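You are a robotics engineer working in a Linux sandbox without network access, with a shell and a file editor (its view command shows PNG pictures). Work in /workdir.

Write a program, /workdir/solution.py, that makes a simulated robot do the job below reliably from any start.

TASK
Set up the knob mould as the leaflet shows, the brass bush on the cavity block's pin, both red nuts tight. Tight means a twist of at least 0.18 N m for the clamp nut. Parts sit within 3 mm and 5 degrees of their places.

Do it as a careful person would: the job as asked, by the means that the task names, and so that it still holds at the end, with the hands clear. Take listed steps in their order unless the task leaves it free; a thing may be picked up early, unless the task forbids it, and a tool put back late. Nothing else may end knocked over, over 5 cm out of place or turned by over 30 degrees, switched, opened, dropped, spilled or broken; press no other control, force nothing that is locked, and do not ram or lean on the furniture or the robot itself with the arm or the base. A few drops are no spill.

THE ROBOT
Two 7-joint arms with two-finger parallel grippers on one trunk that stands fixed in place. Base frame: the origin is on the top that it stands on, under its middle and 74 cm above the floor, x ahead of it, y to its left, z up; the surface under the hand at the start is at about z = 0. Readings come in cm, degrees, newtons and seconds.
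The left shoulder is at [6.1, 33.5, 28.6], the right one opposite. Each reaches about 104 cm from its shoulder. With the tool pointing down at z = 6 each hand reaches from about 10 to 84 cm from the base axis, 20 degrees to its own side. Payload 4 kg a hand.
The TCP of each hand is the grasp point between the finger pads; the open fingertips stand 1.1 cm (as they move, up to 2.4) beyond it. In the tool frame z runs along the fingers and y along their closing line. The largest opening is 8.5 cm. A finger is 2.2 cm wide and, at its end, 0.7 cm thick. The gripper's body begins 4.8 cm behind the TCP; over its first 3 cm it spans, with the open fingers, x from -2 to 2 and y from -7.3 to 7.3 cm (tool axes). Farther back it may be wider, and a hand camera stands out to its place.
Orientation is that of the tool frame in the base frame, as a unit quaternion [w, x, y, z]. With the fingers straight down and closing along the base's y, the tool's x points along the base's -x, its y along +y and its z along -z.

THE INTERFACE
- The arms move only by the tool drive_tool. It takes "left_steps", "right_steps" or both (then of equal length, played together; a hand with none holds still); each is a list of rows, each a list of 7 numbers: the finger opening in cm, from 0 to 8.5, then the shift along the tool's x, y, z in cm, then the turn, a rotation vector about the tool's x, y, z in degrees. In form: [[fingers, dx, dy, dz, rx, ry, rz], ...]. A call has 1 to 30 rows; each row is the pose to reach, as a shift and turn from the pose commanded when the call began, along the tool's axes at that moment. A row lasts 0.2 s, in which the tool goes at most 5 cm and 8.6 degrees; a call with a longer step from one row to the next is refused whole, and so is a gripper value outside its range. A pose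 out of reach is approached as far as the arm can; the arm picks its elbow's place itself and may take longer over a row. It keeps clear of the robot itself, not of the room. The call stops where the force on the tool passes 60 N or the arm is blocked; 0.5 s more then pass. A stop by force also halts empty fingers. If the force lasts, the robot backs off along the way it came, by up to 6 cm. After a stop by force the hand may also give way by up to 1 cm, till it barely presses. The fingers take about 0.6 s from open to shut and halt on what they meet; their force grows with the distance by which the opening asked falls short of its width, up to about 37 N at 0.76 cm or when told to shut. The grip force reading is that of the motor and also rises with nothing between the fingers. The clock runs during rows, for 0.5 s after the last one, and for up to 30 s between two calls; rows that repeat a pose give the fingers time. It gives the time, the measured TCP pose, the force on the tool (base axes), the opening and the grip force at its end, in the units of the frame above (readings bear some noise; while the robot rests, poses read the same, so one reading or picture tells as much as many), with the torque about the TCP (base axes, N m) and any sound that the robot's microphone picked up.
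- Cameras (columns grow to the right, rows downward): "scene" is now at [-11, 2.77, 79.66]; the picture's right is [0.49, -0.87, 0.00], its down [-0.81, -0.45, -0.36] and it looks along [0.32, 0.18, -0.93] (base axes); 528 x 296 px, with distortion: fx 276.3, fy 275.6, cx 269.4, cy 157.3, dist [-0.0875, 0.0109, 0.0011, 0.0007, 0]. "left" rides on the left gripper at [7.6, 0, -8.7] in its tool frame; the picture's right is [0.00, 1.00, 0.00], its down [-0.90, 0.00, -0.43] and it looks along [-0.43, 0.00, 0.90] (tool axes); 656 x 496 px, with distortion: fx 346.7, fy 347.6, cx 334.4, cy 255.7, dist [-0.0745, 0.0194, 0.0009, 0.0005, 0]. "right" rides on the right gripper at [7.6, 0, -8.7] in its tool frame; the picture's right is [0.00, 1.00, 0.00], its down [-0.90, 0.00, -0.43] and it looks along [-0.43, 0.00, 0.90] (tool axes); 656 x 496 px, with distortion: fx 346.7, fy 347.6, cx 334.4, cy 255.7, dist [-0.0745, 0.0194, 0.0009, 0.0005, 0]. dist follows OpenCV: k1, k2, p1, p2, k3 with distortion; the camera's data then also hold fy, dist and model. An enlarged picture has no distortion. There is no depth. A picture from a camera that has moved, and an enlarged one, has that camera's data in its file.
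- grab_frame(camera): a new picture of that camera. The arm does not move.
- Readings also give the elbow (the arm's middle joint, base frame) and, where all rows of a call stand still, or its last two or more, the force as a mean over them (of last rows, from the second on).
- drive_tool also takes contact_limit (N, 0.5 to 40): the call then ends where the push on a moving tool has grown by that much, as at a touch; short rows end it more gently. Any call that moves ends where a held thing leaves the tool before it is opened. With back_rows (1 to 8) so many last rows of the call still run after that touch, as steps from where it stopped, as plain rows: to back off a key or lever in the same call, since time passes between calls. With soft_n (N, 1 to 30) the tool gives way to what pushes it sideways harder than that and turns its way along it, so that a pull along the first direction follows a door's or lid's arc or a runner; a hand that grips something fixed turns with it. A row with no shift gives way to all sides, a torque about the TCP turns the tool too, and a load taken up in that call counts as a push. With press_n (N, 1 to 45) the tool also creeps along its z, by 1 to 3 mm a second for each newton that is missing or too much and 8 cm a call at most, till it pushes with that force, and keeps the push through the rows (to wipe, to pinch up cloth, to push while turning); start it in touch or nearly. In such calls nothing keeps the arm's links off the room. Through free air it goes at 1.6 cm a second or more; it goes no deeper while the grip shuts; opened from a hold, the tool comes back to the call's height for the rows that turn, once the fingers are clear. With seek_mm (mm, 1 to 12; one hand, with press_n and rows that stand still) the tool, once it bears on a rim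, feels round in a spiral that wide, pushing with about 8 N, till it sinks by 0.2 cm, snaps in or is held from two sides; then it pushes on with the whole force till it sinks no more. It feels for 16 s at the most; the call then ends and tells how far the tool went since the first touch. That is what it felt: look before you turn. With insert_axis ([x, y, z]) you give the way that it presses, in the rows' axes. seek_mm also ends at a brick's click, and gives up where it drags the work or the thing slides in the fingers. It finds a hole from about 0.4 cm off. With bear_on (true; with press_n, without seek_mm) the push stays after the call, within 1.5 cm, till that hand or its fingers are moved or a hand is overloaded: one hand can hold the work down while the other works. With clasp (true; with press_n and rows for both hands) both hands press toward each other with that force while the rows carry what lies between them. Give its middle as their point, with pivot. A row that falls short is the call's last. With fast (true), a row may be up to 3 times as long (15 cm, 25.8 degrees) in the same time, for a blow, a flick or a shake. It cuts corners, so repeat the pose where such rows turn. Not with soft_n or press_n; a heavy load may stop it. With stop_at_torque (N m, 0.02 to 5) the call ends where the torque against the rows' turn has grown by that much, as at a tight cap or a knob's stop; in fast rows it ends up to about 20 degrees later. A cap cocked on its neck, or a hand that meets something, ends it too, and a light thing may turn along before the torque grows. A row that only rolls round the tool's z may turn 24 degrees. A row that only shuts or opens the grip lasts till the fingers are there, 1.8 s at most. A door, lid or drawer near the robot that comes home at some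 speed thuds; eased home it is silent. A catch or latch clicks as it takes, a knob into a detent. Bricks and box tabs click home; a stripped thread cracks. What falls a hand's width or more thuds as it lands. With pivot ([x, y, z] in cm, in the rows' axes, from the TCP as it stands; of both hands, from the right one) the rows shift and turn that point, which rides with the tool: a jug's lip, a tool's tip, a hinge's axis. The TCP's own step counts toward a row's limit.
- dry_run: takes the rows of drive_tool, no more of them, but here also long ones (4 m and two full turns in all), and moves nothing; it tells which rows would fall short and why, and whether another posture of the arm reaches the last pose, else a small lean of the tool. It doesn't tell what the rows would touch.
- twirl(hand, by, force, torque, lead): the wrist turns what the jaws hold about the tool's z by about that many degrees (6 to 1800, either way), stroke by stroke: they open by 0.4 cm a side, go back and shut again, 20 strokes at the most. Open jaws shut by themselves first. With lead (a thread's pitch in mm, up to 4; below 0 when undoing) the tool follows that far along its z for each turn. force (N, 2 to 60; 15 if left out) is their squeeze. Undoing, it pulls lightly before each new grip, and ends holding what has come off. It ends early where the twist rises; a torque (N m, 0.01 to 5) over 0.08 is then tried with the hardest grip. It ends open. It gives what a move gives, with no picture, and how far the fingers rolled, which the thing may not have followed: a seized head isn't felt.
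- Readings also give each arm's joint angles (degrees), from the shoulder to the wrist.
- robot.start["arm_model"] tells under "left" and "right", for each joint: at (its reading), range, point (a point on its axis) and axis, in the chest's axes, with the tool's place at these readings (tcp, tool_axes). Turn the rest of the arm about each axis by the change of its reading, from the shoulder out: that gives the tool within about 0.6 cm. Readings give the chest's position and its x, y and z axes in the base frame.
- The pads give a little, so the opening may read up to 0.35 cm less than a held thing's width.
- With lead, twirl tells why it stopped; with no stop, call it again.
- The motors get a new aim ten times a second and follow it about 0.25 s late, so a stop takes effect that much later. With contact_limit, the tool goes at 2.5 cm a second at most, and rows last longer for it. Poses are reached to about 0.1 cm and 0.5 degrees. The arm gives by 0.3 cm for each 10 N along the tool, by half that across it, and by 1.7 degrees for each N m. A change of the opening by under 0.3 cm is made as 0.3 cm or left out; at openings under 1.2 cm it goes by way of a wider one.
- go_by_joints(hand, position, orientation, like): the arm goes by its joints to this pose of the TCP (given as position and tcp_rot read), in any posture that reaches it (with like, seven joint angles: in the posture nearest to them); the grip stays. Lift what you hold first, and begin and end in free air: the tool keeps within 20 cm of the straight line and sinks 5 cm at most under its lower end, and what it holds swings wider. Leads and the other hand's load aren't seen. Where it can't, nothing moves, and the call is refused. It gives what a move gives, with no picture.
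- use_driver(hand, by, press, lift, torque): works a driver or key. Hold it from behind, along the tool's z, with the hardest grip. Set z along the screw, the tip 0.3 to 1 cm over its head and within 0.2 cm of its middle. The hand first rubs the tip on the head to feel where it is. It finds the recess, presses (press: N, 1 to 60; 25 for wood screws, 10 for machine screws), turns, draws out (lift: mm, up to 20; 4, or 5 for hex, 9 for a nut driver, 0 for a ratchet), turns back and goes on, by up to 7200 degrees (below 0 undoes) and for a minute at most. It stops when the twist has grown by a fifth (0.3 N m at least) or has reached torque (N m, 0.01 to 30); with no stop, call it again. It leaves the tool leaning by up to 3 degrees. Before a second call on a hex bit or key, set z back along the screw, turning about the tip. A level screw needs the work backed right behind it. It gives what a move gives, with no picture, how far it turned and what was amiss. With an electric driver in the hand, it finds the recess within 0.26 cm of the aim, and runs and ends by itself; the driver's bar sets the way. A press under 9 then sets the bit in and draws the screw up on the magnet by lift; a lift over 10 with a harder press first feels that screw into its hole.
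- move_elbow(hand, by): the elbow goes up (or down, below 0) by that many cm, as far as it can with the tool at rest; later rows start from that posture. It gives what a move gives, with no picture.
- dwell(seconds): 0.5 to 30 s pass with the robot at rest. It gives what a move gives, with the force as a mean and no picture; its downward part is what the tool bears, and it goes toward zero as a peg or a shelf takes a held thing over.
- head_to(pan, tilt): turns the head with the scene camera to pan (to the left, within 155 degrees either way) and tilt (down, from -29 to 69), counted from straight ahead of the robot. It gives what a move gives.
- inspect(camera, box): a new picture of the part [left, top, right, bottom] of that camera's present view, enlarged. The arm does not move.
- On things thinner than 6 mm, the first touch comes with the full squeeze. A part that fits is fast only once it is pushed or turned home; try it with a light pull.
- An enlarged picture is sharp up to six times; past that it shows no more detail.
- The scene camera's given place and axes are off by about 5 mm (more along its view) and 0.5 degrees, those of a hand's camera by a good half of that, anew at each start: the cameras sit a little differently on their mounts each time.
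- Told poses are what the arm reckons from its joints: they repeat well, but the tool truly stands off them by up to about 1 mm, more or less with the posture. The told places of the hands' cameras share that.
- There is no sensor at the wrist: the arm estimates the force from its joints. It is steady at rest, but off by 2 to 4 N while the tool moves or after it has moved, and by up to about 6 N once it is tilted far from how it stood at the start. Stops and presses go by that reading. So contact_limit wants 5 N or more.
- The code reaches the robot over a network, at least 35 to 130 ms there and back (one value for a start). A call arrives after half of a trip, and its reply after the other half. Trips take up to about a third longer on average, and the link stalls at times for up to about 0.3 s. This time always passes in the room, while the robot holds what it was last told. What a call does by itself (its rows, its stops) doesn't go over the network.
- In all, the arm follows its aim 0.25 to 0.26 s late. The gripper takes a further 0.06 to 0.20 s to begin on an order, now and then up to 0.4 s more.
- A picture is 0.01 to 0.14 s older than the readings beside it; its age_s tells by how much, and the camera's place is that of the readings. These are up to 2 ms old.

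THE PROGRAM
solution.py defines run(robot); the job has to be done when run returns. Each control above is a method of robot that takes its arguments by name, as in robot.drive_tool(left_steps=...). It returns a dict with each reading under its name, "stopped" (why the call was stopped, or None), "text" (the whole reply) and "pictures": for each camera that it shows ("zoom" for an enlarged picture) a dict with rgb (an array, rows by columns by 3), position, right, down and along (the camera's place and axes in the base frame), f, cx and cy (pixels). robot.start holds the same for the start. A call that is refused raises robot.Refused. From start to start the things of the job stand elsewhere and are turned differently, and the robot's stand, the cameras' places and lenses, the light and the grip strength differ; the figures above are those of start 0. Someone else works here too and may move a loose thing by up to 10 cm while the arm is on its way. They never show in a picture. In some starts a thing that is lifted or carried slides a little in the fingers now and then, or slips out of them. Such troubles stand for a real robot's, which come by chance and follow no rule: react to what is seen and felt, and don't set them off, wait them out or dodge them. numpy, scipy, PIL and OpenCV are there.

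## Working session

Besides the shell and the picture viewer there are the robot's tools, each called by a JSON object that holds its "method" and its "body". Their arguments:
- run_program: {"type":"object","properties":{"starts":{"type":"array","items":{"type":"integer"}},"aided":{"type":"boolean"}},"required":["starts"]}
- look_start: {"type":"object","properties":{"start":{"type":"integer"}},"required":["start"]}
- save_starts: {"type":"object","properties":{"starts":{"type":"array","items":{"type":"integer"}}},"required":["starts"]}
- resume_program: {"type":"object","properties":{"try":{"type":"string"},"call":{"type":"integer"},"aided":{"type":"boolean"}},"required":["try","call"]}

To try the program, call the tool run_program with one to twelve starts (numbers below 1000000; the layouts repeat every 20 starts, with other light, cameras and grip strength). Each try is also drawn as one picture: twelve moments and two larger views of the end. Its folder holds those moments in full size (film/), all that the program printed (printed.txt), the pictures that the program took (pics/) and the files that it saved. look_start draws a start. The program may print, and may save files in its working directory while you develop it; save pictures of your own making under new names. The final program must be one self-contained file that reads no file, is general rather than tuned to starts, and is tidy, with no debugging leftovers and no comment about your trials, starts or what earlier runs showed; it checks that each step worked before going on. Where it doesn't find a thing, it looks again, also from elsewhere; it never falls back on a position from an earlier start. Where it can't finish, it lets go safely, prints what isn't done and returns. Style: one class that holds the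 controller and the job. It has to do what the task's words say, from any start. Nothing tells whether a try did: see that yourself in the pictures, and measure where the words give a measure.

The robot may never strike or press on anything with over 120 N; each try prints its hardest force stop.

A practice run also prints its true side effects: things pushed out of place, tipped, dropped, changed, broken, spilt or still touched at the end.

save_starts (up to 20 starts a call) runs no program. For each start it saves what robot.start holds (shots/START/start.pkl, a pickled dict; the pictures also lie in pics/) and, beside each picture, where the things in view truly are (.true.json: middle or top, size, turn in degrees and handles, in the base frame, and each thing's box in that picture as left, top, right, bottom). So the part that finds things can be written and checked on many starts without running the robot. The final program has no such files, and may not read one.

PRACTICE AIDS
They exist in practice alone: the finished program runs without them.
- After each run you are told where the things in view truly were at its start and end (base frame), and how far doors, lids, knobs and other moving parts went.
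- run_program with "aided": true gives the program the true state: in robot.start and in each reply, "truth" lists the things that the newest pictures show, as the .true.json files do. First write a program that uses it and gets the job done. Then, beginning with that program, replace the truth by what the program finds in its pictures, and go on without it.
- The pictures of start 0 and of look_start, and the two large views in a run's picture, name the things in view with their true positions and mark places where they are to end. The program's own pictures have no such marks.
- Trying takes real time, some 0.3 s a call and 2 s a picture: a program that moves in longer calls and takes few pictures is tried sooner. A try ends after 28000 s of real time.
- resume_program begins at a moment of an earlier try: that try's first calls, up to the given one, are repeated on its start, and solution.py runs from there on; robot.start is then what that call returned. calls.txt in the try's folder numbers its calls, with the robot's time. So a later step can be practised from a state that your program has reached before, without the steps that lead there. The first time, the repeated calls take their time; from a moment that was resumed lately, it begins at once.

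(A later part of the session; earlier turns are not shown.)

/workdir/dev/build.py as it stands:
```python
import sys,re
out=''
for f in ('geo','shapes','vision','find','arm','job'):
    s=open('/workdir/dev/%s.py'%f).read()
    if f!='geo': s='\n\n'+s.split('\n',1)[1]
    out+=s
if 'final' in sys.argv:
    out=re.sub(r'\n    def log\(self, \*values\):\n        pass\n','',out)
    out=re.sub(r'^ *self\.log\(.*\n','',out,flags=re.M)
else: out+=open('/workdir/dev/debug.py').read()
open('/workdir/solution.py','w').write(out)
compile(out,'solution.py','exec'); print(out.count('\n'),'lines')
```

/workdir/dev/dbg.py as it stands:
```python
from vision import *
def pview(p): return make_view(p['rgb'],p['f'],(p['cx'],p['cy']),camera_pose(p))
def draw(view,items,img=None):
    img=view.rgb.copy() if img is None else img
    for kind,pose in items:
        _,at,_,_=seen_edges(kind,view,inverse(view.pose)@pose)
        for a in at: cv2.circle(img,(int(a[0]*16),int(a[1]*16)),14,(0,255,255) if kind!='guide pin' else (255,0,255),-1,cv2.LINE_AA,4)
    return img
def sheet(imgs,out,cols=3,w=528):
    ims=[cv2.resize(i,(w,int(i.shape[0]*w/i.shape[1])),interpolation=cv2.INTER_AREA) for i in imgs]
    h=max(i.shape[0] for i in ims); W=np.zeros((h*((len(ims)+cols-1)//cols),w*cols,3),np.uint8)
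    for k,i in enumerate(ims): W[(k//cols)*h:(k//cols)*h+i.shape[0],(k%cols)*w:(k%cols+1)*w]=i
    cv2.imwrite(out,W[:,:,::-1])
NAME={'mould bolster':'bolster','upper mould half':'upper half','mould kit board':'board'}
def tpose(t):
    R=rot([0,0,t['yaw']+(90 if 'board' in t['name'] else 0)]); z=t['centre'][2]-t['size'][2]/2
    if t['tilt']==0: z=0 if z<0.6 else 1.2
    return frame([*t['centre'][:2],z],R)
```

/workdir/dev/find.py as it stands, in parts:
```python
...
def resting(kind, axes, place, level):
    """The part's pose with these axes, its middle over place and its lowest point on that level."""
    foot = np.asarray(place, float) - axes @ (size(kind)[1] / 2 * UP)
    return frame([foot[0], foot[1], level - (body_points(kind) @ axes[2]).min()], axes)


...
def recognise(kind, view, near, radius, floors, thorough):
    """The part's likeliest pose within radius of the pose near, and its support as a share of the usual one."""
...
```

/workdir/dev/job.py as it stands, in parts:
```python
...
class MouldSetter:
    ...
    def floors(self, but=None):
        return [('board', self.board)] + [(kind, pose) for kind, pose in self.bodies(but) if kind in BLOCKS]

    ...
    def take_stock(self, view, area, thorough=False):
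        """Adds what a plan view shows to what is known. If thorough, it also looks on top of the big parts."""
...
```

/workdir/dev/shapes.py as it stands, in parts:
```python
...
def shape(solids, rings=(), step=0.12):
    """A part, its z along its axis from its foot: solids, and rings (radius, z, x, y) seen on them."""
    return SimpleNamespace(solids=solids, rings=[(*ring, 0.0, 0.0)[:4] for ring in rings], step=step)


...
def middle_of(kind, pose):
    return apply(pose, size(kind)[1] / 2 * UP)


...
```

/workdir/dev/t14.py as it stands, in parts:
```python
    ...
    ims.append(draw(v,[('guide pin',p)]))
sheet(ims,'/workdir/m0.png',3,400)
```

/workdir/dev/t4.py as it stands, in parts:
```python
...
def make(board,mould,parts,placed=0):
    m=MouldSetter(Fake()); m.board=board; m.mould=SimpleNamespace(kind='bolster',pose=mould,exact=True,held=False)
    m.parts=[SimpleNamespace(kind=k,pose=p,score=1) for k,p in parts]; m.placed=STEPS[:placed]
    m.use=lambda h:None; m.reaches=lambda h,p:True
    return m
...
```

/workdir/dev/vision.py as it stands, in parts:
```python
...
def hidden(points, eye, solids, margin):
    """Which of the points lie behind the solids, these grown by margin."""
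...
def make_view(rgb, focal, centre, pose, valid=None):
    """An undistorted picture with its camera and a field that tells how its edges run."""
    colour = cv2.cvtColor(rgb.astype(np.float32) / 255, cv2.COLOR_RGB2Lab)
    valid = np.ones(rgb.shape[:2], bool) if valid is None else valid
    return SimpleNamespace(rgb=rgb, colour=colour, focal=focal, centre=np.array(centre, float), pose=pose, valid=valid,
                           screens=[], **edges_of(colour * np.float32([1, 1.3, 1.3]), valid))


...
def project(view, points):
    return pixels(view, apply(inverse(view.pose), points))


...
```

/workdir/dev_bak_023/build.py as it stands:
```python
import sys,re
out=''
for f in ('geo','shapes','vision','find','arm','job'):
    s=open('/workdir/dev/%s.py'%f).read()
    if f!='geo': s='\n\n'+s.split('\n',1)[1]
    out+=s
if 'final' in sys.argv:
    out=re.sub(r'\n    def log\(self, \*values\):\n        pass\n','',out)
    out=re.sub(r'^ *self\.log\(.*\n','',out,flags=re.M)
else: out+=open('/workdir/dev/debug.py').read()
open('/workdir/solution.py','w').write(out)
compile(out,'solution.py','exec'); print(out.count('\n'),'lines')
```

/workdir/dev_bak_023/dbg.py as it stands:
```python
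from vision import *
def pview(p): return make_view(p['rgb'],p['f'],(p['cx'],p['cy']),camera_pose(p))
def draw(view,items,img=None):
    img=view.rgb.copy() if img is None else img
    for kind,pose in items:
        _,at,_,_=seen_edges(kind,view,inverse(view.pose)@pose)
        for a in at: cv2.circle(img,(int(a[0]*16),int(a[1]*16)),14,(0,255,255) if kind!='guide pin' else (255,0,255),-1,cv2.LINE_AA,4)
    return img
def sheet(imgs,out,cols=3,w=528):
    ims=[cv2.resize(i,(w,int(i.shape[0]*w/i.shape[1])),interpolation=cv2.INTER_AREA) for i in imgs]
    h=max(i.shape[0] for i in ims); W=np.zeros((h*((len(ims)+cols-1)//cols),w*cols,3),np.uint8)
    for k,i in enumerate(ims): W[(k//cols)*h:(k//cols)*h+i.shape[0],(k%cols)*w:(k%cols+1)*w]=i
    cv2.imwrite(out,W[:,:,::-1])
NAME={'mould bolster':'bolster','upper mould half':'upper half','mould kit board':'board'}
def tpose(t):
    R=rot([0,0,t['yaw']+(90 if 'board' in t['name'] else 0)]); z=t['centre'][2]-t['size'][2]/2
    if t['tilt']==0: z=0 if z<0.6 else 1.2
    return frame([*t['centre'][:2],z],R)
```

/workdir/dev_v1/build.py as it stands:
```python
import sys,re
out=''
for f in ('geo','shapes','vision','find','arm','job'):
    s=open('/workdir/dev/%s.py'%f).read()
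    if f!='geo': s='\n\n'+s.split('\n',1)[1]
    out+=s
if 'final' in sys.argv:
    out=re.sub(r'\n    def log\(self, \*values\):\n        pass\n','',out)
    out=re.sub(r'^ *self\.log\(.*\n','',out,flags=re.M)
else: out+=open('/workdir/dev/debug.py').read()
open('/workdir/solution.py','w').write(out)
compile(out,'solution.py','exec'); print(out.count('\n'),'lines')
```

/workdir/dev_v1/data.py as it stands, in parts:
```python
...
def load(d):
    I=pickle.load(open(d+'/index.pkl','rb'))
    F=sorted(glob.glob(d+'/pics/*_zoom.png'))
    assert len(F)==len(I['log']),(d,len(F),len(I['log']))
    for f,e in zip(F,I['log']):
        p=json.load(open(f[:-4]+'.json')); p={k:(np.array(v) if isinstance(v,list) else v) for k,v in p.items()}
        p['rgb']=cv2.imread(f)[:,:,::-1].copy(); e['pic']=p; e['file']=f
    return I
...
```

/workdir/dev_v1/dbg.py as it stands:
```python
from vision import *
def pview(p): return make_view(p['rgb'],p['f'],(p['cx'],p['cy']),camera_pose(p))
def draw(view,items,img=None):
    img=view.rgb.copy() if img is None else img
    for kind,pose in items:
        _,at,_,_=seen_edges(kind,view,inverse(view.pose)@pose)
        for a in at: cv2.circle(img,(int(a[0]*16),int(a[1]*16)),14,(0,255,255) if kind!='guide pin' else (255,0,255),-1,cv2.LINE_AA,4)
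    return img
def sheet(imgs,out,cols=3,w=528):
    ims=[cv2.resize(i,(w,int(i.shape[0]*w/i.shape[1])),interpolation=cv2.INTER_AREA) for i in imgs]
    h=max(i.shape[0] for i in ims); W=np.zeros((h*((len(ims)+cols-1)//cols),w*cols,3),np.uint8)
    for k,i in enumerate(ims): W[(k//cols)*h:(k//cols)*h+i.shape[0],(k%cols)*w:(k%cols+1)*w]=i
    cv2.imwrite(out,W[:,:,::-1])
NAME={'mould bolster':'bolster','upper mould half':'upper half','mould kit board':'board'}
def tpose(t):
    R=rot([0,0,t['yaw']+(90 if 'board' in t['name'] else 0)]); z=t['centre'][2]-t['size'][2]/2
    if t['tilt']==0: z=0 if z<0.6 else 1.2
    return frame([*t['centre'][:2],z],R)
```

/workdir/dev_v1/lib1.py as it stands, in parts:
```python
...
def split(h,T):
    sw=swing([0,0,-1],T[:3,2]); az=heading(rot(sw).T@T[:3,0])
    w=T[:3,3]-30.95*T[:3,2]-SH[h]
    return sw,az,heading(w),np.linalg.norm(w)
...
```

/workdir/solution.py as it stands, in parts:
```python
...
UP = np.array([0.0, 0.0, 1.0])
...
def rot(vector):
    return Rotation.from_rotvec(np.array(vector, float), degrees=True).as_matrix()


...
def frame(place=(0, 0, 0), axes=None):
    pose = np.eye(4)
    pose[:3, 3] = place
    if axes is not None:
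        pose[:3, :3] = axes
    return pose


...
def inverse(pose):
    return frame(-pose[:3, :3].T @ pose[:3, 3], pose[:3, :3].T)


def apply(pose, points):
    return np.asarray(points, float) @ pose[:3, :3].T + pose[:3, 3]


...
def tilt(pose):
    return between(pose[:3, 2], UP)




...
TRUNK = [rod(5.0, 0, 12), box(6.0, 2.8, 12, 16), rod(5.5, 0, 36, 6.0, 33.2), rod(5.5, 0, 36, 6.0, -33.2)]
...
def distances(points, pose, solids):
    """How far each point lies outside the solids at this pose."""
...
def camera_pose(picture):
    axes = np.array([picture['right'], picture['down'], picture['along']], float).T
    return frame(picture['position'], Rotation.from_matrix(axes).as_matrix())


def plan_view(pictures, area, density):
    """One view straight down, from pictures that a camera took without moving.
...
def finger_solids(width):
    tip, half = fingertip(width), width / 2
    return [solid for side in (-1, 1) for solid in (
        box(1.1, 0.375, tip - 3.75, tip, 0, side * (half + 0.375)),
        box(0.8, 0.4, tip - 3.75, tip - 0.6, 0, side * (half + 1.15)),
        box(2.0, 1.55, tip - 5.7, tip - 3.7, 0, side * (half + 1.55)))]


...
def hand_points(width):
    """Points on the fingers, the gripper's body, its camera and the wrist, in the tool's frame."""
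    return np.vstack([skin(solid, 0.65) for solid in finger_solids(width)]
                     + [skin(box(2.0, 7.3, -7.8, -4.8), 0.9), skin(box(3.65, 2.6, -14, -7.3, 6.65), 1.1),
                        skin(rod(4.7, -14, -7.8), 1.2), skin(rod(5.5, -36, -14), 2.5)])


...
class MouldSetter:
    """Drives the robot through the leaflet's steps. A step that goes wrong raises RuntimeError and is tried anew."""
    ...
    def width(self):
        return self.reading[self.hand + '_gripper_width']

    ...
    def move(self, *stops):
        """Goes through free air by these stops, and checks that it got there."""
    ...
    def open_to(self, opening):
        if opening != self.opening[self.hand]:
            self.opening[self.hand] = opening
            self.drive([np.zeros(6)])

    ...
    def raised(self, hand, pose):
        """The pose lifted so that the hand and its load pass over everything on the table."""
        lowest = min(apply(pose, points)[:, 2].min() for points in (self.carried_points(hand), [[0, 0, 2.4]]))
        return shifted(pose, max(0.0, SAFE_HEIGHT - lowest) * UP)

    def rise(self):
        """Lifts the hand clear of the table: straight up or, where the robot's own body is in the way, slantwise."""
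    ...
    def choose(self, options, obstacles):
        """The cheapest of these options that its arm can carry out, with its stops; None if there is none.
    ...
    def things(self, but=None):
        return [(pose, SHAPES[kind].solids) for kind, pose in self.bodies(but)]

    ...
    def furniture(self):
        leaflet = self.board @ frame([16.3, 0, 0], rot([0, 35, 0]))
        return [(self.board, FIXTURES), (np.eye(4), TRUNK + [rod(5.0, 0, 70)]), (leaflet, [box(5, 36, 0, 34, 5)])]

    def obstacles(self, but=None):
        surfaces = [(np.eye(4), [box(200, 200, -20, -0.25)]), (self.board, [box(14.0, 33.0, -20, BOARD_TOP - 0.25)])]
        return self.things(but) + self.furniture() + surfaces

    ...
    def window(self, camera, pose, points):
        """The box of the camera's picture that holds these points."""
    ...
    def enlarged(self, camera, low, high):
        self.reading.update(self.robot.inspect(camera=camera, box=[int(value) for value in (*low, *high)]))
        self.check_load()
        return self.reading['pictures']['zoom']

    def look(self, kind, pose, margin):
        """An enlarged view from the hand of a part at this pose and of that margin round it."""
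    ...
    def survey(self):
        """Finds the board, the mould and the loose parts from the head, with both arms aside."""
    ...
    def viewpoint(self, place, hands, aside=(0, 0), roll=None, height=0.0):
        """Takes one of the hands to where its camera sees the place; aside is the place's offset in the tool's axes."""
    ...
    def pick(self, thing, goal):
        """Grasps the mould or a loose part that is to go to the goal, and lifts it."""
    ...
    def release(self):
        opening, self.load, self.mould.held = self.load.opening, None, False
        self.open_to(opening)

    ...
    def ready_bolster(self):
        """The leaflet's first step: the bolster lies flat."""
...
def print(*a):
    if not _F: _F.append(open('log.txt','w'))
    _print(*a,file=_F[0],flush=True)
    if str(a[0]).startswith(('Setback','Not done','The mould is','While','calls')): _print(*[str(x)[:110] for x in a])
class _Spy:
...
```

```bash
cd /workdir && cat > dev/exp_pins.py <<'EOF'

def _dump(m,tag,view,**more):
    d=dict(tag=tag,rgb=view.rgb,focal=view.focal,centre=view.centre,pose=view.pose,valid=view.valid,screens=view.screens,board=m.board,
           bodies=m.bodies(),truth=m.robot.all,**more)
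    _pk.dump(d,open('d%03d_%s.pkl'%(m.robot.n,tag),'wb'))
def run(robot):
    s=_Spy(robot); m=MouldSetter(s); m.survey(); m.ready_bolster()
    rng=np.random.default_rng(int(abs(m.mould.pose[0,3]*1e4)))
    spots=[]
    for k in range(2):
        for _ in range(4):
            try:
                if not m.load:
                    pin=[p for p in m.parts if p.kind=='guide pin' and tilt(p.pose)<3 and all(np.linalg.norm(p.pose[:2,3]-q[:2])>3 for q in spots)][0]
                    m.pick(pin,m.board[:3,3])
                options=[]
                for _ in range(300):
                    spot=apply(m.board,[rng.uniform(-21,-15.5) if k==0 else rng.uniform(-11,10),rng.uniform(-24,24),0]); z=0 if k==0 else 1.2
                    if min(distances(spot[None]+1.5*UP,*o).min() for o in m.things()+m.furniture())<3.5: continue
                    pose=resting('guide pin',rot(rng.uniform(0,360)*UP)@rot([0,35,0]),spot,z+0.5); tool=pose@rot4(rng.uniform(0,360))@inverse(m.load.pose)
                    options.append(SimpleNamespace(hand=m.hand,cost=rng.uniform(0,1),poses=[m.raised(m.hand,tool),tool],points=hand_points(2.5),spot=spot))
                o=m.choose(options,m.obstacles()); m.move(*o.stops,o.poses[1]); m.release(); m.open_to(4.0); m.rise(); spots.append(o.spot); break
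            except Exception as e: print('Setback: exp',repr(e)); m.survey()
    print('calls',s.n,'dropped')
    s.all=[]
    ts=m.take_stock
    def stock(view,area,thorough=False):
        ts(view,area,thorough); _dump(m,'survey',view,area=area)
    m.take_stock=stock
    seen=[]; f=s.r.inspect
    def ins(**kw):
        r=f(**kw); s.all+= [t for t in r.get('truth') or [] if not any(u['name']==t['name'] and np.allclose(u['centre'],t['centre'],atol=.3) for u in s.all)]; return r
    class R:
        def __getattr__(_,k): return ins if k=='inspect' else getattr(robot,k)
    s.r=R()
    m.survey(); m.parts=[p for p in m.parts if p.kind!='guide pin']
    pins=[np.array(t['centre']) for t in s.all if t['name']=='guide pin']
    print('calls pins',[(t['centre'],t['tilt']) for t in s.all if t['name']=='guide pin'])
    for c in (pins if len(pins)==2 else spots)+[m.mould.pose[:3,3]]:
        for roll in (-100,0,100):
            try:
                spot=c*[1,1,0]+[*rng.uniform(-5,5,2),0]
                m.viewpoint(spot,[m.hand],roll=roll,height=6.0)
                area=(spot[0]-12,spot[0]+12,spot[1]-12,spot[1]+12); corners=[[x,y,0] for x in area[:2] for y in area[2:]]
                picture=m.enlarged(m.hand,*m.window(m.hand,m.pose()@m.mounts[m.hand],corners)); view=plan_view([picture],area,14)
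                view.pose=camera_pose(picture)@m.corrections[m.hand]@inverse(camera_pose(picture))@view.pose
                view.screens=[(m.pose(),finger_solids(m.width())),(np.eye(4),TRUNK)]; _dump(m,'search',view,area=area)
                if c is not m.mould.pose[:3,3] and np.linalg.norm(c-m.mould.pose[:3,3])>.1:
                    m.viewpoint(c*[1,1,0]+[*rng.uniform(-1,1,2),0],[m.hand],roll=roll+30,height=rng.uniform(-3,0))
                    _dump(m,'see',m.look('guide pin',frame(c-2*UP),3.5),near=c)
            except RuntimeError as e: print('  skip',e)
    print('calls',s.n)
def rot4(a): return frame(axes=rot(a*UP))
EOF
cp dev/find.py /tmp/find_tint.py; python3 dev/build.py; cp solution.py /tmp/keep_solution.py; cat dev/exp_pins.py >> solution.py; python3 -c "compile(open('/workdir/solution.py').read(),'s','exec')"
```

```text
1704 lines
```

{"method": "run_program", "body": {"starts": [2,3,5,6,7,8,11,12], "aided": true}}

```text
start 2: the program ran to its end; ended at 238 s after 174 calls; force stops 0; side effects: none; picture: runs/026_start2/film.png
truly, at the start (base frame, cm): mould bolster middle [24.5, -3.0, 4.6], turned 104.0 degrees; cavity block middle [24.8, -22.1, 2.7], turned 111.0 degrees; brass bush middle [30.1, -20.7, 2.0], turned 80.0 degrees; upper mould half middle [42.3, 18.5, 2.6], turned -3.0 degrees; sprue bush middle [34.8, -32.1, 2.2], turned -23.0 degrees; clamp nut middle [34.1, 5.6, 1.9], turned -72.0 degrees; clamp nut middle [48.4, 0.4, 1.9], turned 6.0 degrees; leaflet middle [62.2, -2.4, 13.3], turned -90.0 degrees; microfibre cloth middle [35.8, -51.3, 2.0], its own corners [[34.6, -49.8, 0.1], [30.3, -58.2, 0.1], [43.0, -52.7, 0.1], [42.3, -41.0, 0.1]], 22% lying open; printed pot middle [83.0, -3.2,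 42.8], turned -46.0 degrees; mould kit board middle [35.9, -4.0, 1.2], turned -90.0 degrees; printed vase middle [83.0, -12.6, 45.3], turned -75.0 degrees
truly, at the end (base frame, cm): mould bolster middle [29.9, -4.0, 4.6], turned 163.0 degrees; guide pin middle [18.8, 4.5, 0.5], turned 6.0 degrees; guide pin middle [42.4, 8.2, 1.7], turned 143.0 degrees; cavity block middle [24.8, -22.1, 2.7], turned 111.0 degrees; upper mould half middle [42.3, 18.5, 2.6], turned -3.0 degrees; sprue bush middle [34.8, -32.1, 2.2], turned -23.0 degrees; clamp nut middle [34.1, 5.6, 1.9], turned -72.0 degrees; clamp nut middle [48.4, 0.4, 1.9], turned 6.0 degrees; mould kit board middle [35.9, -4.0, 1.2], turned -90.0 degrees; leaflet middle [62.2, -2.4, 13.3], turned -90.0 degrees; microfibre cloth middle [35.8, -51.3, 2.0], its own corners [[34.6, -49.8, 0.1], [30.3, -58.2, 0.1], [43.0, -52.7, 0.1], [42.3, -41.0, 0.1]], 22% lying open
calls 111 dropped
calls pins [([18.8, 4.5, 0.5], 90), ([42.4, 8.2, 1.7], 90)]
calls 174

start 3: the program ran to its end; ended at 223 s after 157 calls; force stops 0; side effects: none; picture: runs/026_start3/film.png
truly, at the start (base frame, cm): mould bolster middle [20.2, 8.2, 4.6], turned 81.0 degrees; cavity block middle [14.3, -15.0, 2.7], turned 8.0 degrees; brass bush middle [9.9, -13.8, 0.8], turned 2.0 degrees; upper mould half middle [30.1, 26.2, 2.6], turned -121.0 degrees; sprue bush middle [23.0, -28.1, 2.2], turned -8.0 degrees; clamp nut middle [28.8, -11.0, 1.9], turned 54.0 degrees; clamp nut middle [34.5, 10.5, 1.9], turned 91.0 degrees; leaflet middle [53.3, -1.0, 13.3], turned -91.0 degrees; mould kit board middle [25.9, 1.0, 1.2], turned -90.0 degrees; microfibre cloth middle [25.8, -46.3, 2.0], its own corners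 [[24.7, -44.8, 0.1], [20.3, -53.2, 0.1], [33.1, -47.6, 0.1], [32.3, -35.9, 0.1]], 22% lying open
truly, at the end (base frame, cm): mould bolster middle [20.2, 8.2, 4.6], turned 81.0 degrees; guide pin middle [4.3, 19.5, 0.5], turned -77.0 degrees; guide pin middle [34.8, -15.6, 1.7], turned 13.0 degrees; cavity block middle [14.3, -15.0, 2.7], turned 8.0 degrees; upper mould half middle [30.1, 26.2, 2.6], turned -121.0 degrees; sprue bush middle [23.0, -28.1, 2.2], turned -8.0 degrees; clamp nut middle [28.8, -11.0, 1.9], turned 54.0 degrees; clamp nut middle [34.5, 10.5, 1.9], turned 91.0 degrees; mould kit board middle [25.9, 1.0, 1.2], turned -90.0 degrees; leaflet middle [53.3, -1.0, 13.3], turned -91.0 degrees
calls 91 dropped
calls pins [([4.3, 19.5, 0.5], 90), ([34.8, -15.6, 1.7], 90)]
calls 157

start 5: the program ran to its end; ended at 220 s after 156 calls; force stops 0; side effects: none; picture: runs/026_start5/film.png
truly, at the start (base frame, cm): mould bolster middle [29.4, 11.0, 4.6], turned -90.0 degrees; cavity block middle [16.3, 6.5, 1.5], turned 83.0 degrees; upper mould half middle [43.6, 26.8, 2.6], turned -51.0 degrees; sprue bush middle [35.0, -13.4, 2.2], turned 68.0 degrees; clamp nut middle [32.5, -0.8, 1.9], turned -133.0 degrees; clamp nut middle [48.9, 11.4, 1.9], turned -88.0 degrees; leaflet middle [62.7, 12.8, 13.3], turned -92.0 degrees; microfibre cloth middle [35.8, -36.3, 2.0], its own corners [[34.7, -34.8, 0.1], [30.3, -43.2, 0.1], [43.1, -37.6, 0.1], [42.3, -25.9, 0.1]], 22% lying open; mould kit board middle [35.9, 11.0, 1.2], turned -90.0 degrees
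truly, at the end (base frame, cm): mould bolster middle [29.4, 11.0, 4.6], turned -90.0 degrees; cavity block middle [16.3, 6.5, 1.5], turned 83.0 degrees; brass bush middle [19.4, -0.1, 0.8], turned -52.0 degrees; upper mould half middle [43.6, 26.8, 2.6], turned -51.0 degrees; sprue bush middle [35.0, -13.4, 2.2], turned 68.0 degrees; clamp nut middle [32.5, -0.8, 1.9], turned -133.0 degrees; clamp nut middle [48.9, 11.4, 1.9], turned -88.0 degrees; mould kit board middle [35.9, 11.0, 1.2], turned -90.0 degrees; leaflet middle [62.7, 12.8, 13.3], turned -92.0 degrees
calls 92 dropped
calls pins [([11.1, 31.5, 0.5], 90), ([41.3, -12.0, 1.7], 90)]
calls 156

start 6: the program ran to its end; ended at 198 s after 153 calls; force stops 0; side effects: none; picture: runs/026_start6/film.png
truly, at the start (base frame, cm): mould bolster middle [29.4, 11.0, 4.6], turned -90.0 degrees; guide pin middle [19.0, -4.5, 2.0], turned 24.0 degrees; guide pin middle [22.7, 7.5, 3.2], turned -48.0 degrees; cavity block middle [17.2, 20.1, 1.5], turned 49.0 degrees; brass bush middle [23.3, -7.0, 2.0], turned -142.0 degrees; upper mould half middle [37.4, 38.1, 2.6], turned 180.0 degrees; sprue bush middle [35.2, -10.5, 2.2], turned 135.0 degrees; clamp nut middle [38.8, 24.3, 1.9], turned -156.0 degrees; clamp nut middle [39.4, 13.7, 1.9], turned 98.0 degrees; mould kit board middle [35.9, 11.0, 1.2], turned -90.0 degrees; leaflet middle [63.3, 9.4, 13.3], turned -91.0 degrees; microfibre cloth middle [35.8, -36.3, 2.0], its own corners [[34.7, -34.8, 0.1], [30.3, -43.2, 0.1], [43.0, -37.7, 0.1], [42.3, -26.0, 0.1]], 22% lying open
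truly, at the end (base frame, cm): mould bolster middle [29.4, 11.0, 4.6], turned -90.0 degrees; guide pin middle [40.2, 1.5, 1.7], turned 48.0 degrees; guide pin middle [16.3, 10.8, 0.5], turned -111.0 degrees; cavity block middle [17.2, 20.1, 1.5], turned 49.0 degrees; brass bush middle [23.3, -7.0, 2.0], turned -142.0 degrees; upper mould half middle [37.4, 38.1, 2.6], turned 180.0 degrees; sprue bush middle [35.2, -10.5, 2.2], turned 135.0 degrees; clamp nut middle [38.8, 24.3, 1.9], turned -156.0 degrees; clamp nut middle [39.4, 13.7, 1.9], turned 98.0 degrees; mould kit board middle [35.9, 11.0, 1.2], turned -90.0 degrees; leaflet middle [63.3, 9.4, 13.3], turned -91.0 degrees
calls 90 dropped
calls pins [([40.2, 1.5, 1.7], 90), ([16.3, 10.8, 0.5], 90)]
calls 153

start 7: the program ran to its end; ended at 252 s after 192 calls; force stops 0; side effects: none; picture: runs/026_start7/film.png
truly, at the start (base frame, cm): mould bolster middle [27.9, 8.4, 4.6], turned -56.0 degrees; cavity block middle [22.9, -5.3, 2.7], turned -36.0 degrees; upper mould half middle [35.2, 32.8, 2.6], turned -175.0 degrees; sprue bush middle [28.6, -20.8, 2.2], turned -151.0 degrees; clamp nut middle [41.0, 14.6, 1.9], turned 19.0 degrees; clamp nut middle [48.2, -0.9, 1.9], turned -17.0 degrees; leaflet middle [63.4, 7.9, 13.3], turned -90.0 degrees; mould kit board middle [35.9, 6.0, 1.2], turned -90.0 degrees; microfibre cloth middle [35.8, -41.3, 2.0], its own corners [[34.7, -39.8, 0.1], [30.3, -48.2, 0.1], [43.0, -42.7, 0.1], [42.3, -31.0, 0.1]], 22% lying open
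truly, at the end (base frame, cm): mould bolster middle [29.9, 3.9, 4.6], turned -56.0 degrees; guide pin middle [16.4, -0.2, 0.5], turned 138.0 degrees; guide pin middle [37.9, 19.3, 1.7], turned -47.0 degrees; cavity block middle [22.9, -5.3, 2.7], turned -36.0 degrees; brass bush middle [20.2, -10.6, 0.8], turned 20.0 degrees; upper mould half middle [35.2, 32.8, 2.6], turned -175.0 degrees; sprue bush middle [28.6, -20.8, 2.2], turned -151.0 degrees; clamp nut middle [41.0, 14.6, 1.9], turned 19.0 degrees; clamp nut middle [48.2, -0.9, 1.9], turned -17.0 degrees; mould kit board middle [35.9, 6.0, 1.2], turned -90.0 degrees; leaflet middle [63.4, 7.9, 13.3], turned -90.0 degrees; microfibre cloth middle [35.8, -41.3, 2.0], its own corners [[34.7, -39.8, 0.1], [30.3, -48.2, 0.1], [43.0, -42.7, 0.1], [42.3, -31.0, 0.1]], 22% lying open
calls 129 dropped
calls pins [([16.4, -0.2, 0.5], 90), ([37.9, 19.3, 1.7], 90)]
calls 192

start 8: the program ran to its end; ended at 196 s after 152 calls; force stops 0; side effects: none; picture: runs/026_start8/film.png
truly, at the start (base frame, cm): mould bolster middle [28.7, -0.3, 4.6], turned -91.0 degrees; cavity block middle [22.9, -11.9, 2.7], turned -96.0 degrees; upper mould half middle [42.8, 13.9, 2.6], turned 12.0 degrees; sprue bush middle [24.1, -30.2, 2.2], turned 9.0 degrees; clamp nut middle [38.5, 25.9, 1.9], turned -46.0 degrees; clamp nut middle [32.2, 13.5, 1.9], turned -8.0 degrees; leaflet middle [62.3, -2.2, 13.3], turned -91.0 degrees; mould kit board middle [35.2, -0.4, 1.2], turned -91.0 degrees; microfibre cloth middle [35.8, -46.3, 2.0], its own corners [[34.6, -44.8, 0.1], [30.3, -53.2, 0.1], [43.0, -47.7, 0.1], [42.3, -36.0, 0.1]], 22% lying open
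truly, at the end (base frame, cm): mould bolster middle [28.7, -0.3, 4.6], turned -91.0 degrees; guide pin middle [15.1, 2.0, 0.5], turned -33.0 degrees; guide pin middle [34.4, -10.9, 1.7], turned 173.0 degrees; cavity block middle [22.9, -11.9, 2.7], turned -96.0 degrees; brass bush middle [21.6, -4.0, 2.0], turned 29.0 degrees; upper mould half middle [42.8, 13.9, 2.6], turned 12.0 degrees; sprue bush middle [24.1, -30.2, 2.2], turned 9.0 degrees; clamp nut middle [38.5, 25.9, 1.9], turned -46.0 degrees; clamp nut middle [32.2, 13.5, 1.9], turned -8.0 degrees; mould kit board middle [35.2, -0.4, 1.2], turned -91.0 degrees; leaflet middle [62.3, -2.2, 13.3], turned -91.0 degrees
calls 90 dropped
calls pins [([15.1, 2.0, 0.5], 90), ([34.4, -10.9, 1.7], 90)]
calls 152

start 11: the program ran to its end; ended at 226 s after 173 calls; force stops 0; side effects: none; picture: runs/026_start11/film.png
truly, at the start (base frame, cm): mould bolster middle [18.5, 0.3, 4.0], turned 120.0 degrees; guide pin middle [28.8, 4.2, 3.2], turned -179.0 degrees; cavity block middle [30.1, -1.9, 2.7], turned -166.0 degrees; upper mould half middle [40.6, 18.8, 2.6], turned 27.0 degrees; sprue bush middle [39.7, -19.5, 2.2], turned 9.0 degrees; clamp nut middle [35.5, -11.3, 1.9], turned 120.0 degrees; clamp nut middle [44.6, 2.5, 1.9], turned 159.0 degrees; leaflet middle [62.2, -0.2, 13.3], turned -88.0 degrees; mould kit board middle [35.9, 1.0, 1.2], turned -90.0 degrees; microfibre cloth middle [35.8, -46.3, 2.0], its own corners [[34.6, -44.8, 0.1], [30.3, -53.2, 0.1], [43.0, -47.7, 0.1], [42.3, -36.0, 0.1]], 22% lying open; printed pot middle [83.0, 1.8, 42.8], turned -46.0 degrees
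truly, at the end (base frame, cm): mould bolster middle [35.9, 6.9, 4.6], turned 150.0 degrees; guide pin middle [29.0, -11.3, 1.7], turned 115.0 degrees; guide pin middle [18.9, 4.5, 0.5], turned 79.0 degrees; cavity block middle [30.1, -1.9, 2.7], turned -166.0 degrees; upper mould half middle [40.6, 18.8, 2.6], turned 27.0 degrees; sprue bush middle [39.7, -19.5, 2.2], turned 9.0 degrees; clamp nut middle [35.5, -11.3, 1.9], turned 120.0 degrees; clamp nut middle [44.6, 2.5, 1.9], turned 159.0 degrees; mould kit board middle [35.9, 1.0, 1.2], turned -90.0 degrees; leaflet middle [62.2, -0.2, 13.3], turned -88.0 degrees; microfibre cloth middle [35.8, -46.3, 2.0], its own corners [[34.6, -44.8, 0.1], [30.3, -53.2, 0.1], [43.0, -47.7, 0.1], [42.3, -36.0, 0.1]], 22% lying open
calls 110 dropped
calls pins [([29.0, -11.3, 1.7], 90), ([18.9, 4.5, 0.5], 90)]
calls 173

start 12: the program ran to its end; ended at 251 s after 194 calls; force stops 0; side effects: none; picture: runs/026_start12/film.png
truly, at the start (base frame, cm): mould bolster middle [18.2, -3.8, 4.1], turned -162.0 degrees; cavity block middle [24.8, -17.0, 2.7], turned 69.0 degrees; brass bush middle [19.8, -13.5, 0.8], turned 169.0 degrees; upper mould half middle [35.8, 27.8, 2.6], turned 103.0 degrees; sprue bush middle [39.5, -17.6, 2.2], turned 101.0 degrees; clamp nut middle [40.5, -8.1, 1.9], turned 78.0 degrees; clamp nut middle [44.4, 12.0, 1.9], turned 116.0 degrees; leaflet middle [62.1, 1.6, 13.3], turned -90.0 degrees; microfibre cloth middle [35.8, -46.3, 2.0], its own corners [[34.7, -44.8, 0.1], [30.3, -53.2, 0.1], [43.1, -47.6, 0.1], [42.3, -35.9, 0.1]], 22% lying open; mould kit board middle [35.9, 1.0, 1.2], turned -90.0 degrees; printed vase middle [83.0, -7.6, 45.3], turned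 -75.0 degrees
truly, at the end (base frame, cm): mould bolster middle [29.9, -1.0, 4.6], turned -162.0 degrees; guide pin middle [16.7, 0.6, 0.5], turned -1.0 degrees; guide pin middle [43.5, 3.9, 1.7], turned 12.0 degrees; cavity block middle [24.8, -17.0, 2.7], turned 69.0 degrees; brass bush middle [19.8, -13.5, 0.8], turned 169.0 degrees; upper mould half middle [35.8, 27.8, 2.6], turned 103.0 degrees; sprue bush middle [39.5, -17.6, 2.2], turned 101.0 degrees; clamp nut middle [40.5, -8.1, 1.9], turned 78.0 degrees; clamp nut middle [44.4, 12.0, 1.9], turned 116.0 degrees; mould kit board middle [35.9, 1.0, 1.2], turned -90.0 degrees; leaflet middle [62.1, 1.6, 13.3], turned -90.0 degrees; microfibre cloth middle [35.8, -46.3, 2.0], its own corners [[34.7, -44.8, 0.1], [30.3, -53.2, 0.1], [43.1, -47.6, 0.1], [42.3, -35.9, 0.1]], 22% lying open
calls 130 dropped
calls pins [([16.7, 0.6, 0.5], 90), ([43.5, 3.9, 1.7], 90)]
calls 194
```

```bash
cd /workdir && python3 dev/build.py && nproc && cd dev && cat > pd.py <<'EOF'
from t4 import *
from dbg import draw,sheet
import multiprocessing as mp
cv2.setNumThreads(1)
def files(tag): return sorted(glob.glob('/workdir/runs/026_*/d*_%s.pkl'%tag))
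def load(f):
    d=SimpleNamespace(**pickle.load(open(f,'rb'))); d.name=f.split('/')[-2][9:]+'/'+f.split('/')[-1][1:4]
    d.view=make_view(d.rgb,d.focal,d.centre,d.pose,d.valid); d.view.screens=list(d.screens)
    last=pickle.load(open(sorted(glob.glob(f.rsplit('/',1)[0]+'/d*_search.pkl'))[-1],'rb'))
    d.pins=[np.array(t['centre']) for t in last['truth'] if t['name']=='guide pin']
    m=make(d.board,[p for k,p in d.bodies if k=='bolster'][0],[(k,p) for k,p in d.bodies if k not in('bolster','guide pin')]); d.m=m
    return d
def visible(d,c):
    v=d.view; at=project(v,c); h,w=v.valid.shape
    if not(25<at[0]<w-25 and 25<at[1]<h-25 and v.valid[int(at[1]),int(at[0])]): return False
    for pose,s in v.screens:
        if hidden(apply(inverse(pose),c[None]),(inverse(pose)@v.pose)[:3,3],s,0.3)[0]: return False
    return True
def stock(f):
    d=load(f); t=time.process_time(); d.m.take_stock(d.view,d.area,d.tag=='search'); t=time.process_time()-t
    got=[p for p in d.m.parts if p.kind=='guide pin']; out=[]
    for p in got:
        e=min(np.linalg.norm(middle_of(p.kind,p.pose)-c) for c in d.pins); out.append((round(p.score,2),round(e,2),round(tilt(p.pose))))
    vis=[c for c in d.pins if visible(d,c)]
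    miss=[c.tolist() for c in vis if not any(np.linalg.norm(middle_of(p.kind,p.pose)-c)<1.2 for p in got)]
    return d.name,len(vis),out,miss,t
def see(f):
    d=load(f); c=min(d.pins,key=lambda c:np.linalg.norm(c-d.near)); d.view.screens+=d.m.things(); t=time.process_time()
    p,s=recognise('guide pin',d.view,frame(c-2*UP+[.4,-.3,0]),2.0,d.m.floors(),True)
    return d.name,round(s,2),round(float(np.linalg.norm(middle_of('guide pin',p)-c)),2),round(tilt(p)),c[2],p,time.process_time()-t
if __name__=='__main__':
    with mp.Pool(min(8,mp.cpu_count())) as P:
        for tag in sys.argv[1:]:
            if tag=='see':
                R=P.map(see,files('see')); good=[r for r in R if r[1]>.64 and r[2]<.22 and abs(r[3]-90)<3]
                print('see good',len(good),'of',len(R),'scores',np.percentile([r[1] for r in good],[0,10,50]).round(2),'err',np.percentile([r[2] for r in good],[50,90]),'t %.1f'%np.mean([r[-1] for r in R]))
                print('  bad',[(r[0],r[1],r[2],r[3],float(r[4])) for r in R if not any(r is g for g in good)])
            else:
                R=P.map(stock,files(tag)); tp=[o[0] for r in R for o in r[2] if o[1]<1.2]; fp=[(r[0],*map(float,o)) for r in R for o in r[2] if o[1]>=1.2]
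                print(tag,'visible',sum(r[1] for r in R),'found',len(tp),np.percentile(tp,[0,10,50]).round(2),'t %.1f'%np.mean([r[-1] for r in R])); print('  missed',[(r[0],r[3]) for r in R if r[3]]); print('  false',fp)
EOF
time python3 pd.py survey search see
```

```text
1704 lines
2
survey visible 15 found 11 [0.66 0.69 0.77] t 9.3
  missed [('11/125', [[18.9, 4.5, 0.5]]), ('2/126', [[18.8, 4.5, 0.5]]), ('3/106', [[4.3, 19.5, 0.5]]), ('6/104', [[16.3, 10.8, 0.5]])]
  false []
search visible 51 found 37 [0.68 0.73 0.8 ] t 9.9
  missed [('11/129', [[29.0, -11.3, 1.7]]), ('11/160', [[18.9, 4.5, 0.5]]), ('12/149', [[16.7, 0.6, 0.5]]), ('12/155', [[16.7, 0.6, 0.5]]), ('12/162', [[16.7, 0.6, 0.5]]), ('2/130', [[18.8, 4.5, 0.5]]), ('2/136', [[18.8, 4.5, 0.5]]), ('2/149', [[42.4, 8.2, 1.7]]), ('2/161', [[42.4, 8.2, 1.7]]), ('2/168', [[18.8, 4.5, 0.5]]), ('2/171', [[18.8, 4.5, 0.5]]), ('3/125', [[4.3, 19.5, 0.5]]), ('6/140', [[16.3, 10.8, 0.5]]), ('7/179', [[37.9, 19.3, 1.7]]), ('8/120', [[15.1, 2.0, 0.5]]), ('8/139', [[34.4, -10.9, 1.7]])]
  false [('11/129', 1.12, 6.17, 90.0), ('11/129', 0.77, 14.05, 79.0), ('11/141', 0.69, 14.81, 90.0), ('11/148', 0.69, 12.05, 74.0), ('11/154', 0.68, 11.55, 90.0), ('11/160', 0.84, 11.6, 90.0), ('11/160', 0.82, 10.66, 90.0), ('11/167', 0.93, 13.77, 19.0), ('11/170', 0.79, 20.79, 91.0), ('11/170', 0.65, 17.94, 90.0), ('11/173', 1.21, 23.24, 1.0), ('11/173', 0.84, 13.63, 28.0), ('12/149', 0.82, 7.16, 0.0), ('12/149', 0.8, 7.95, 90.0), ('12/155', 0.86, 7.19, 88.0), ('12/155', 0.68, 6.48, 26.0), ('12/162', 0.68, 9.23, 38.0), ('12/162', 0.67, 6.75, 54.0), ('12/175', 0.77, 13.26, 80.0), ('12/194', 0.93, 11.86, 17.0), ('12/194', 0.8, 12.05, 1.0), ('2/130', 0.78, 13.23, 57.0), ('2/130', 0.69, 14.37, 90.0), ('2/142', 0.76, 12.88, 35.0), ('2/149', 0.93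, 12.52, 28.0), ('2/149', 0.89, 12.11, 36.0), ('2/155', 0.82, 14.48, 23.0), ('2/161', 1.16, 11.98, 1.0), ('2/161', 0.97, 12.6, 0.0), ('2/168', 0.94, 12.55, 21.0), ('2/168', 0.69, 9.88, 90.0), ('2/171', 0.96, 15.52, 16.0), ('2/171', 0.92, 12.83, 12.0), ('3/111', 0.9, 11.34, 44.0), ('3/118', 0.67, 15.16, 29.0), ('3/125', 0.7, 9.67, 43.0), ('3/125', 0.65, 1.91, 0.0), ('3/138', 0.84, 9.32, 84.0), ('3/151', 1.1, 23.13, 0.0), ('3/154', 1.13, 17.17, 1.0), ('3/157', 0.71, 16.57, 0.0), ('5/118', 0.67, 14.78, 82.0), ('5/124', 0.67, 2.04, 67.0), ('5/153', 0.81, 22.13, 19.0), ('5/153', 0.76, 19.03, 84.0), ('5/156', 0.83, 22.11, 18.0), ('5/156', 0.65, 24.24, 13.0), ('6/115', 0.86, 13.26, 80.0), ('6/121', 0.82, 11.73, 36.0), ('6/128', 0.88, 11.26, 20.0), ('6/134', 0.65, 13.33, 35.0), ('6/140', 0.71, 11.25, 42.0), ('6/140', 0.66, 1.25, 84.0), ('6/147', 0.76, 12.29, 28.0), ('6/147', 0.68, 2.39, 0.0), ('6/150', 0.87, 11.94, 31.0), ('6/150', 0.77, 12.28, 22.0), ('6/153', 0.77, 7.05, 66.0), ('7/148', 0.68, 10.34, 40.0), ('7/160', 0.72, 10.62, 50.0), ('7/173', 0.76, 15.9, 90.0), ('7/179', 0.96, 13.3, 23.0), ('7/179', 0.77, 13.1, 29.0), ('7/186', 1.09, 17.63, 2.0), ('7/189', 0.92, 11.62, 84.0), ('7/189', 0.81, 17.11, 30.0), ('7/192', 0.94, 12.44, 6.0), ('7/192', 0.87, 17.13, 13.0), ('8/108', 0.8, 13.05, 90.0), ('8/114', 0.64, 10.58, 0.0), ('8/120', 0.66, 10.11, 44.0), ('8/133', 0.9, 8.35, 22.0), ('8/139', 1.13, 8.99, 2.0), ('8/139', 0.66, 2.15, 59.0), ('8/146', 0.92, 8.37, 19.0), ('8/152', 0.72, 8.51, 22.0)]
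see good 41 of 48 scores [0.68 0.71 0.85] err [0.11 0.17] t 0.9
  bad [('11/138', 0.73, 0.41, 97, 1.7), ('11/151', 0.68, 0.35, 83, 0.5), ('5/121', 0.53, 2.16, 66, 0.5), ('5/134', 0.89, 0.27, 90, 1.7), ('5/140', 0.86, 0.26, 90, 1.7), ('7/163', 0.63, 0.1, 90, 0.5), ('8/123', 0.81, 0.34, 90, 0.5)]
real	8m5.901s
user	13m58.274s
sys	0m1.428s
```

```bash
cd /workdir/dev && cat > pd2.py <<'EOF'
from pd import *
import find
def cands(f):
    d=load(f); got=[]
    rec=find.recognise
    def r(kind,view,near,radius,floors,thorough):
        p,s=rec(kind,view,near,radius,floors,thorough)
        if kind=='guide pin': got.append((p,s))
        return p,s
    find.recognise=r; d.m.take_stock(d.view,d.area,d.tag=='search'); find.recognise=rec
    return f,got
if __name__=='__main__':
    with mp.Pool(2) as P: R=P.map(cands,files('survey')+files('search')[::2])
    pickle.dump(R,open('/tmp/cands.pkl','wb'))
EOF
time python3 pd2.py && cat > pd3.py <<'EOF'
from pd import *
R=pickle.load(open('/tmp/cands.pkl','rb')); ims=[]
for f,got in R:
    d=load(f)
    for p,s in got:
        c=middle_of('guide pin',p); e=min(np.linalg.norm(c-q) for q in d.pins)
        if s>.7 and e>1.2:
            at=project(d.view,c).astype(int); im=cv2.copyMakeBorder(draw(d.view,[('guide pin',p)]),70,70,70,70,0)[at[1]+20:at[1]+120,at[0]+20:at[0]+120]
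            if im.shape[:2]==(100,100):
                im=cv2.resize(im,(160,160)); cv2.putText(im,'%.2f t%d z%.1f'%(s,tilt(p),c[2]),(2,12),0,.42,(255,255,0),1); ims.append(im)
print(len(ims)); sheet(ims[:48],'/workdir/m0.png',8,160)
EOF
python3 pd3.py
```

```text
26
real	4m1.506s
user	7m8.888s
sys	0m1.135s
```

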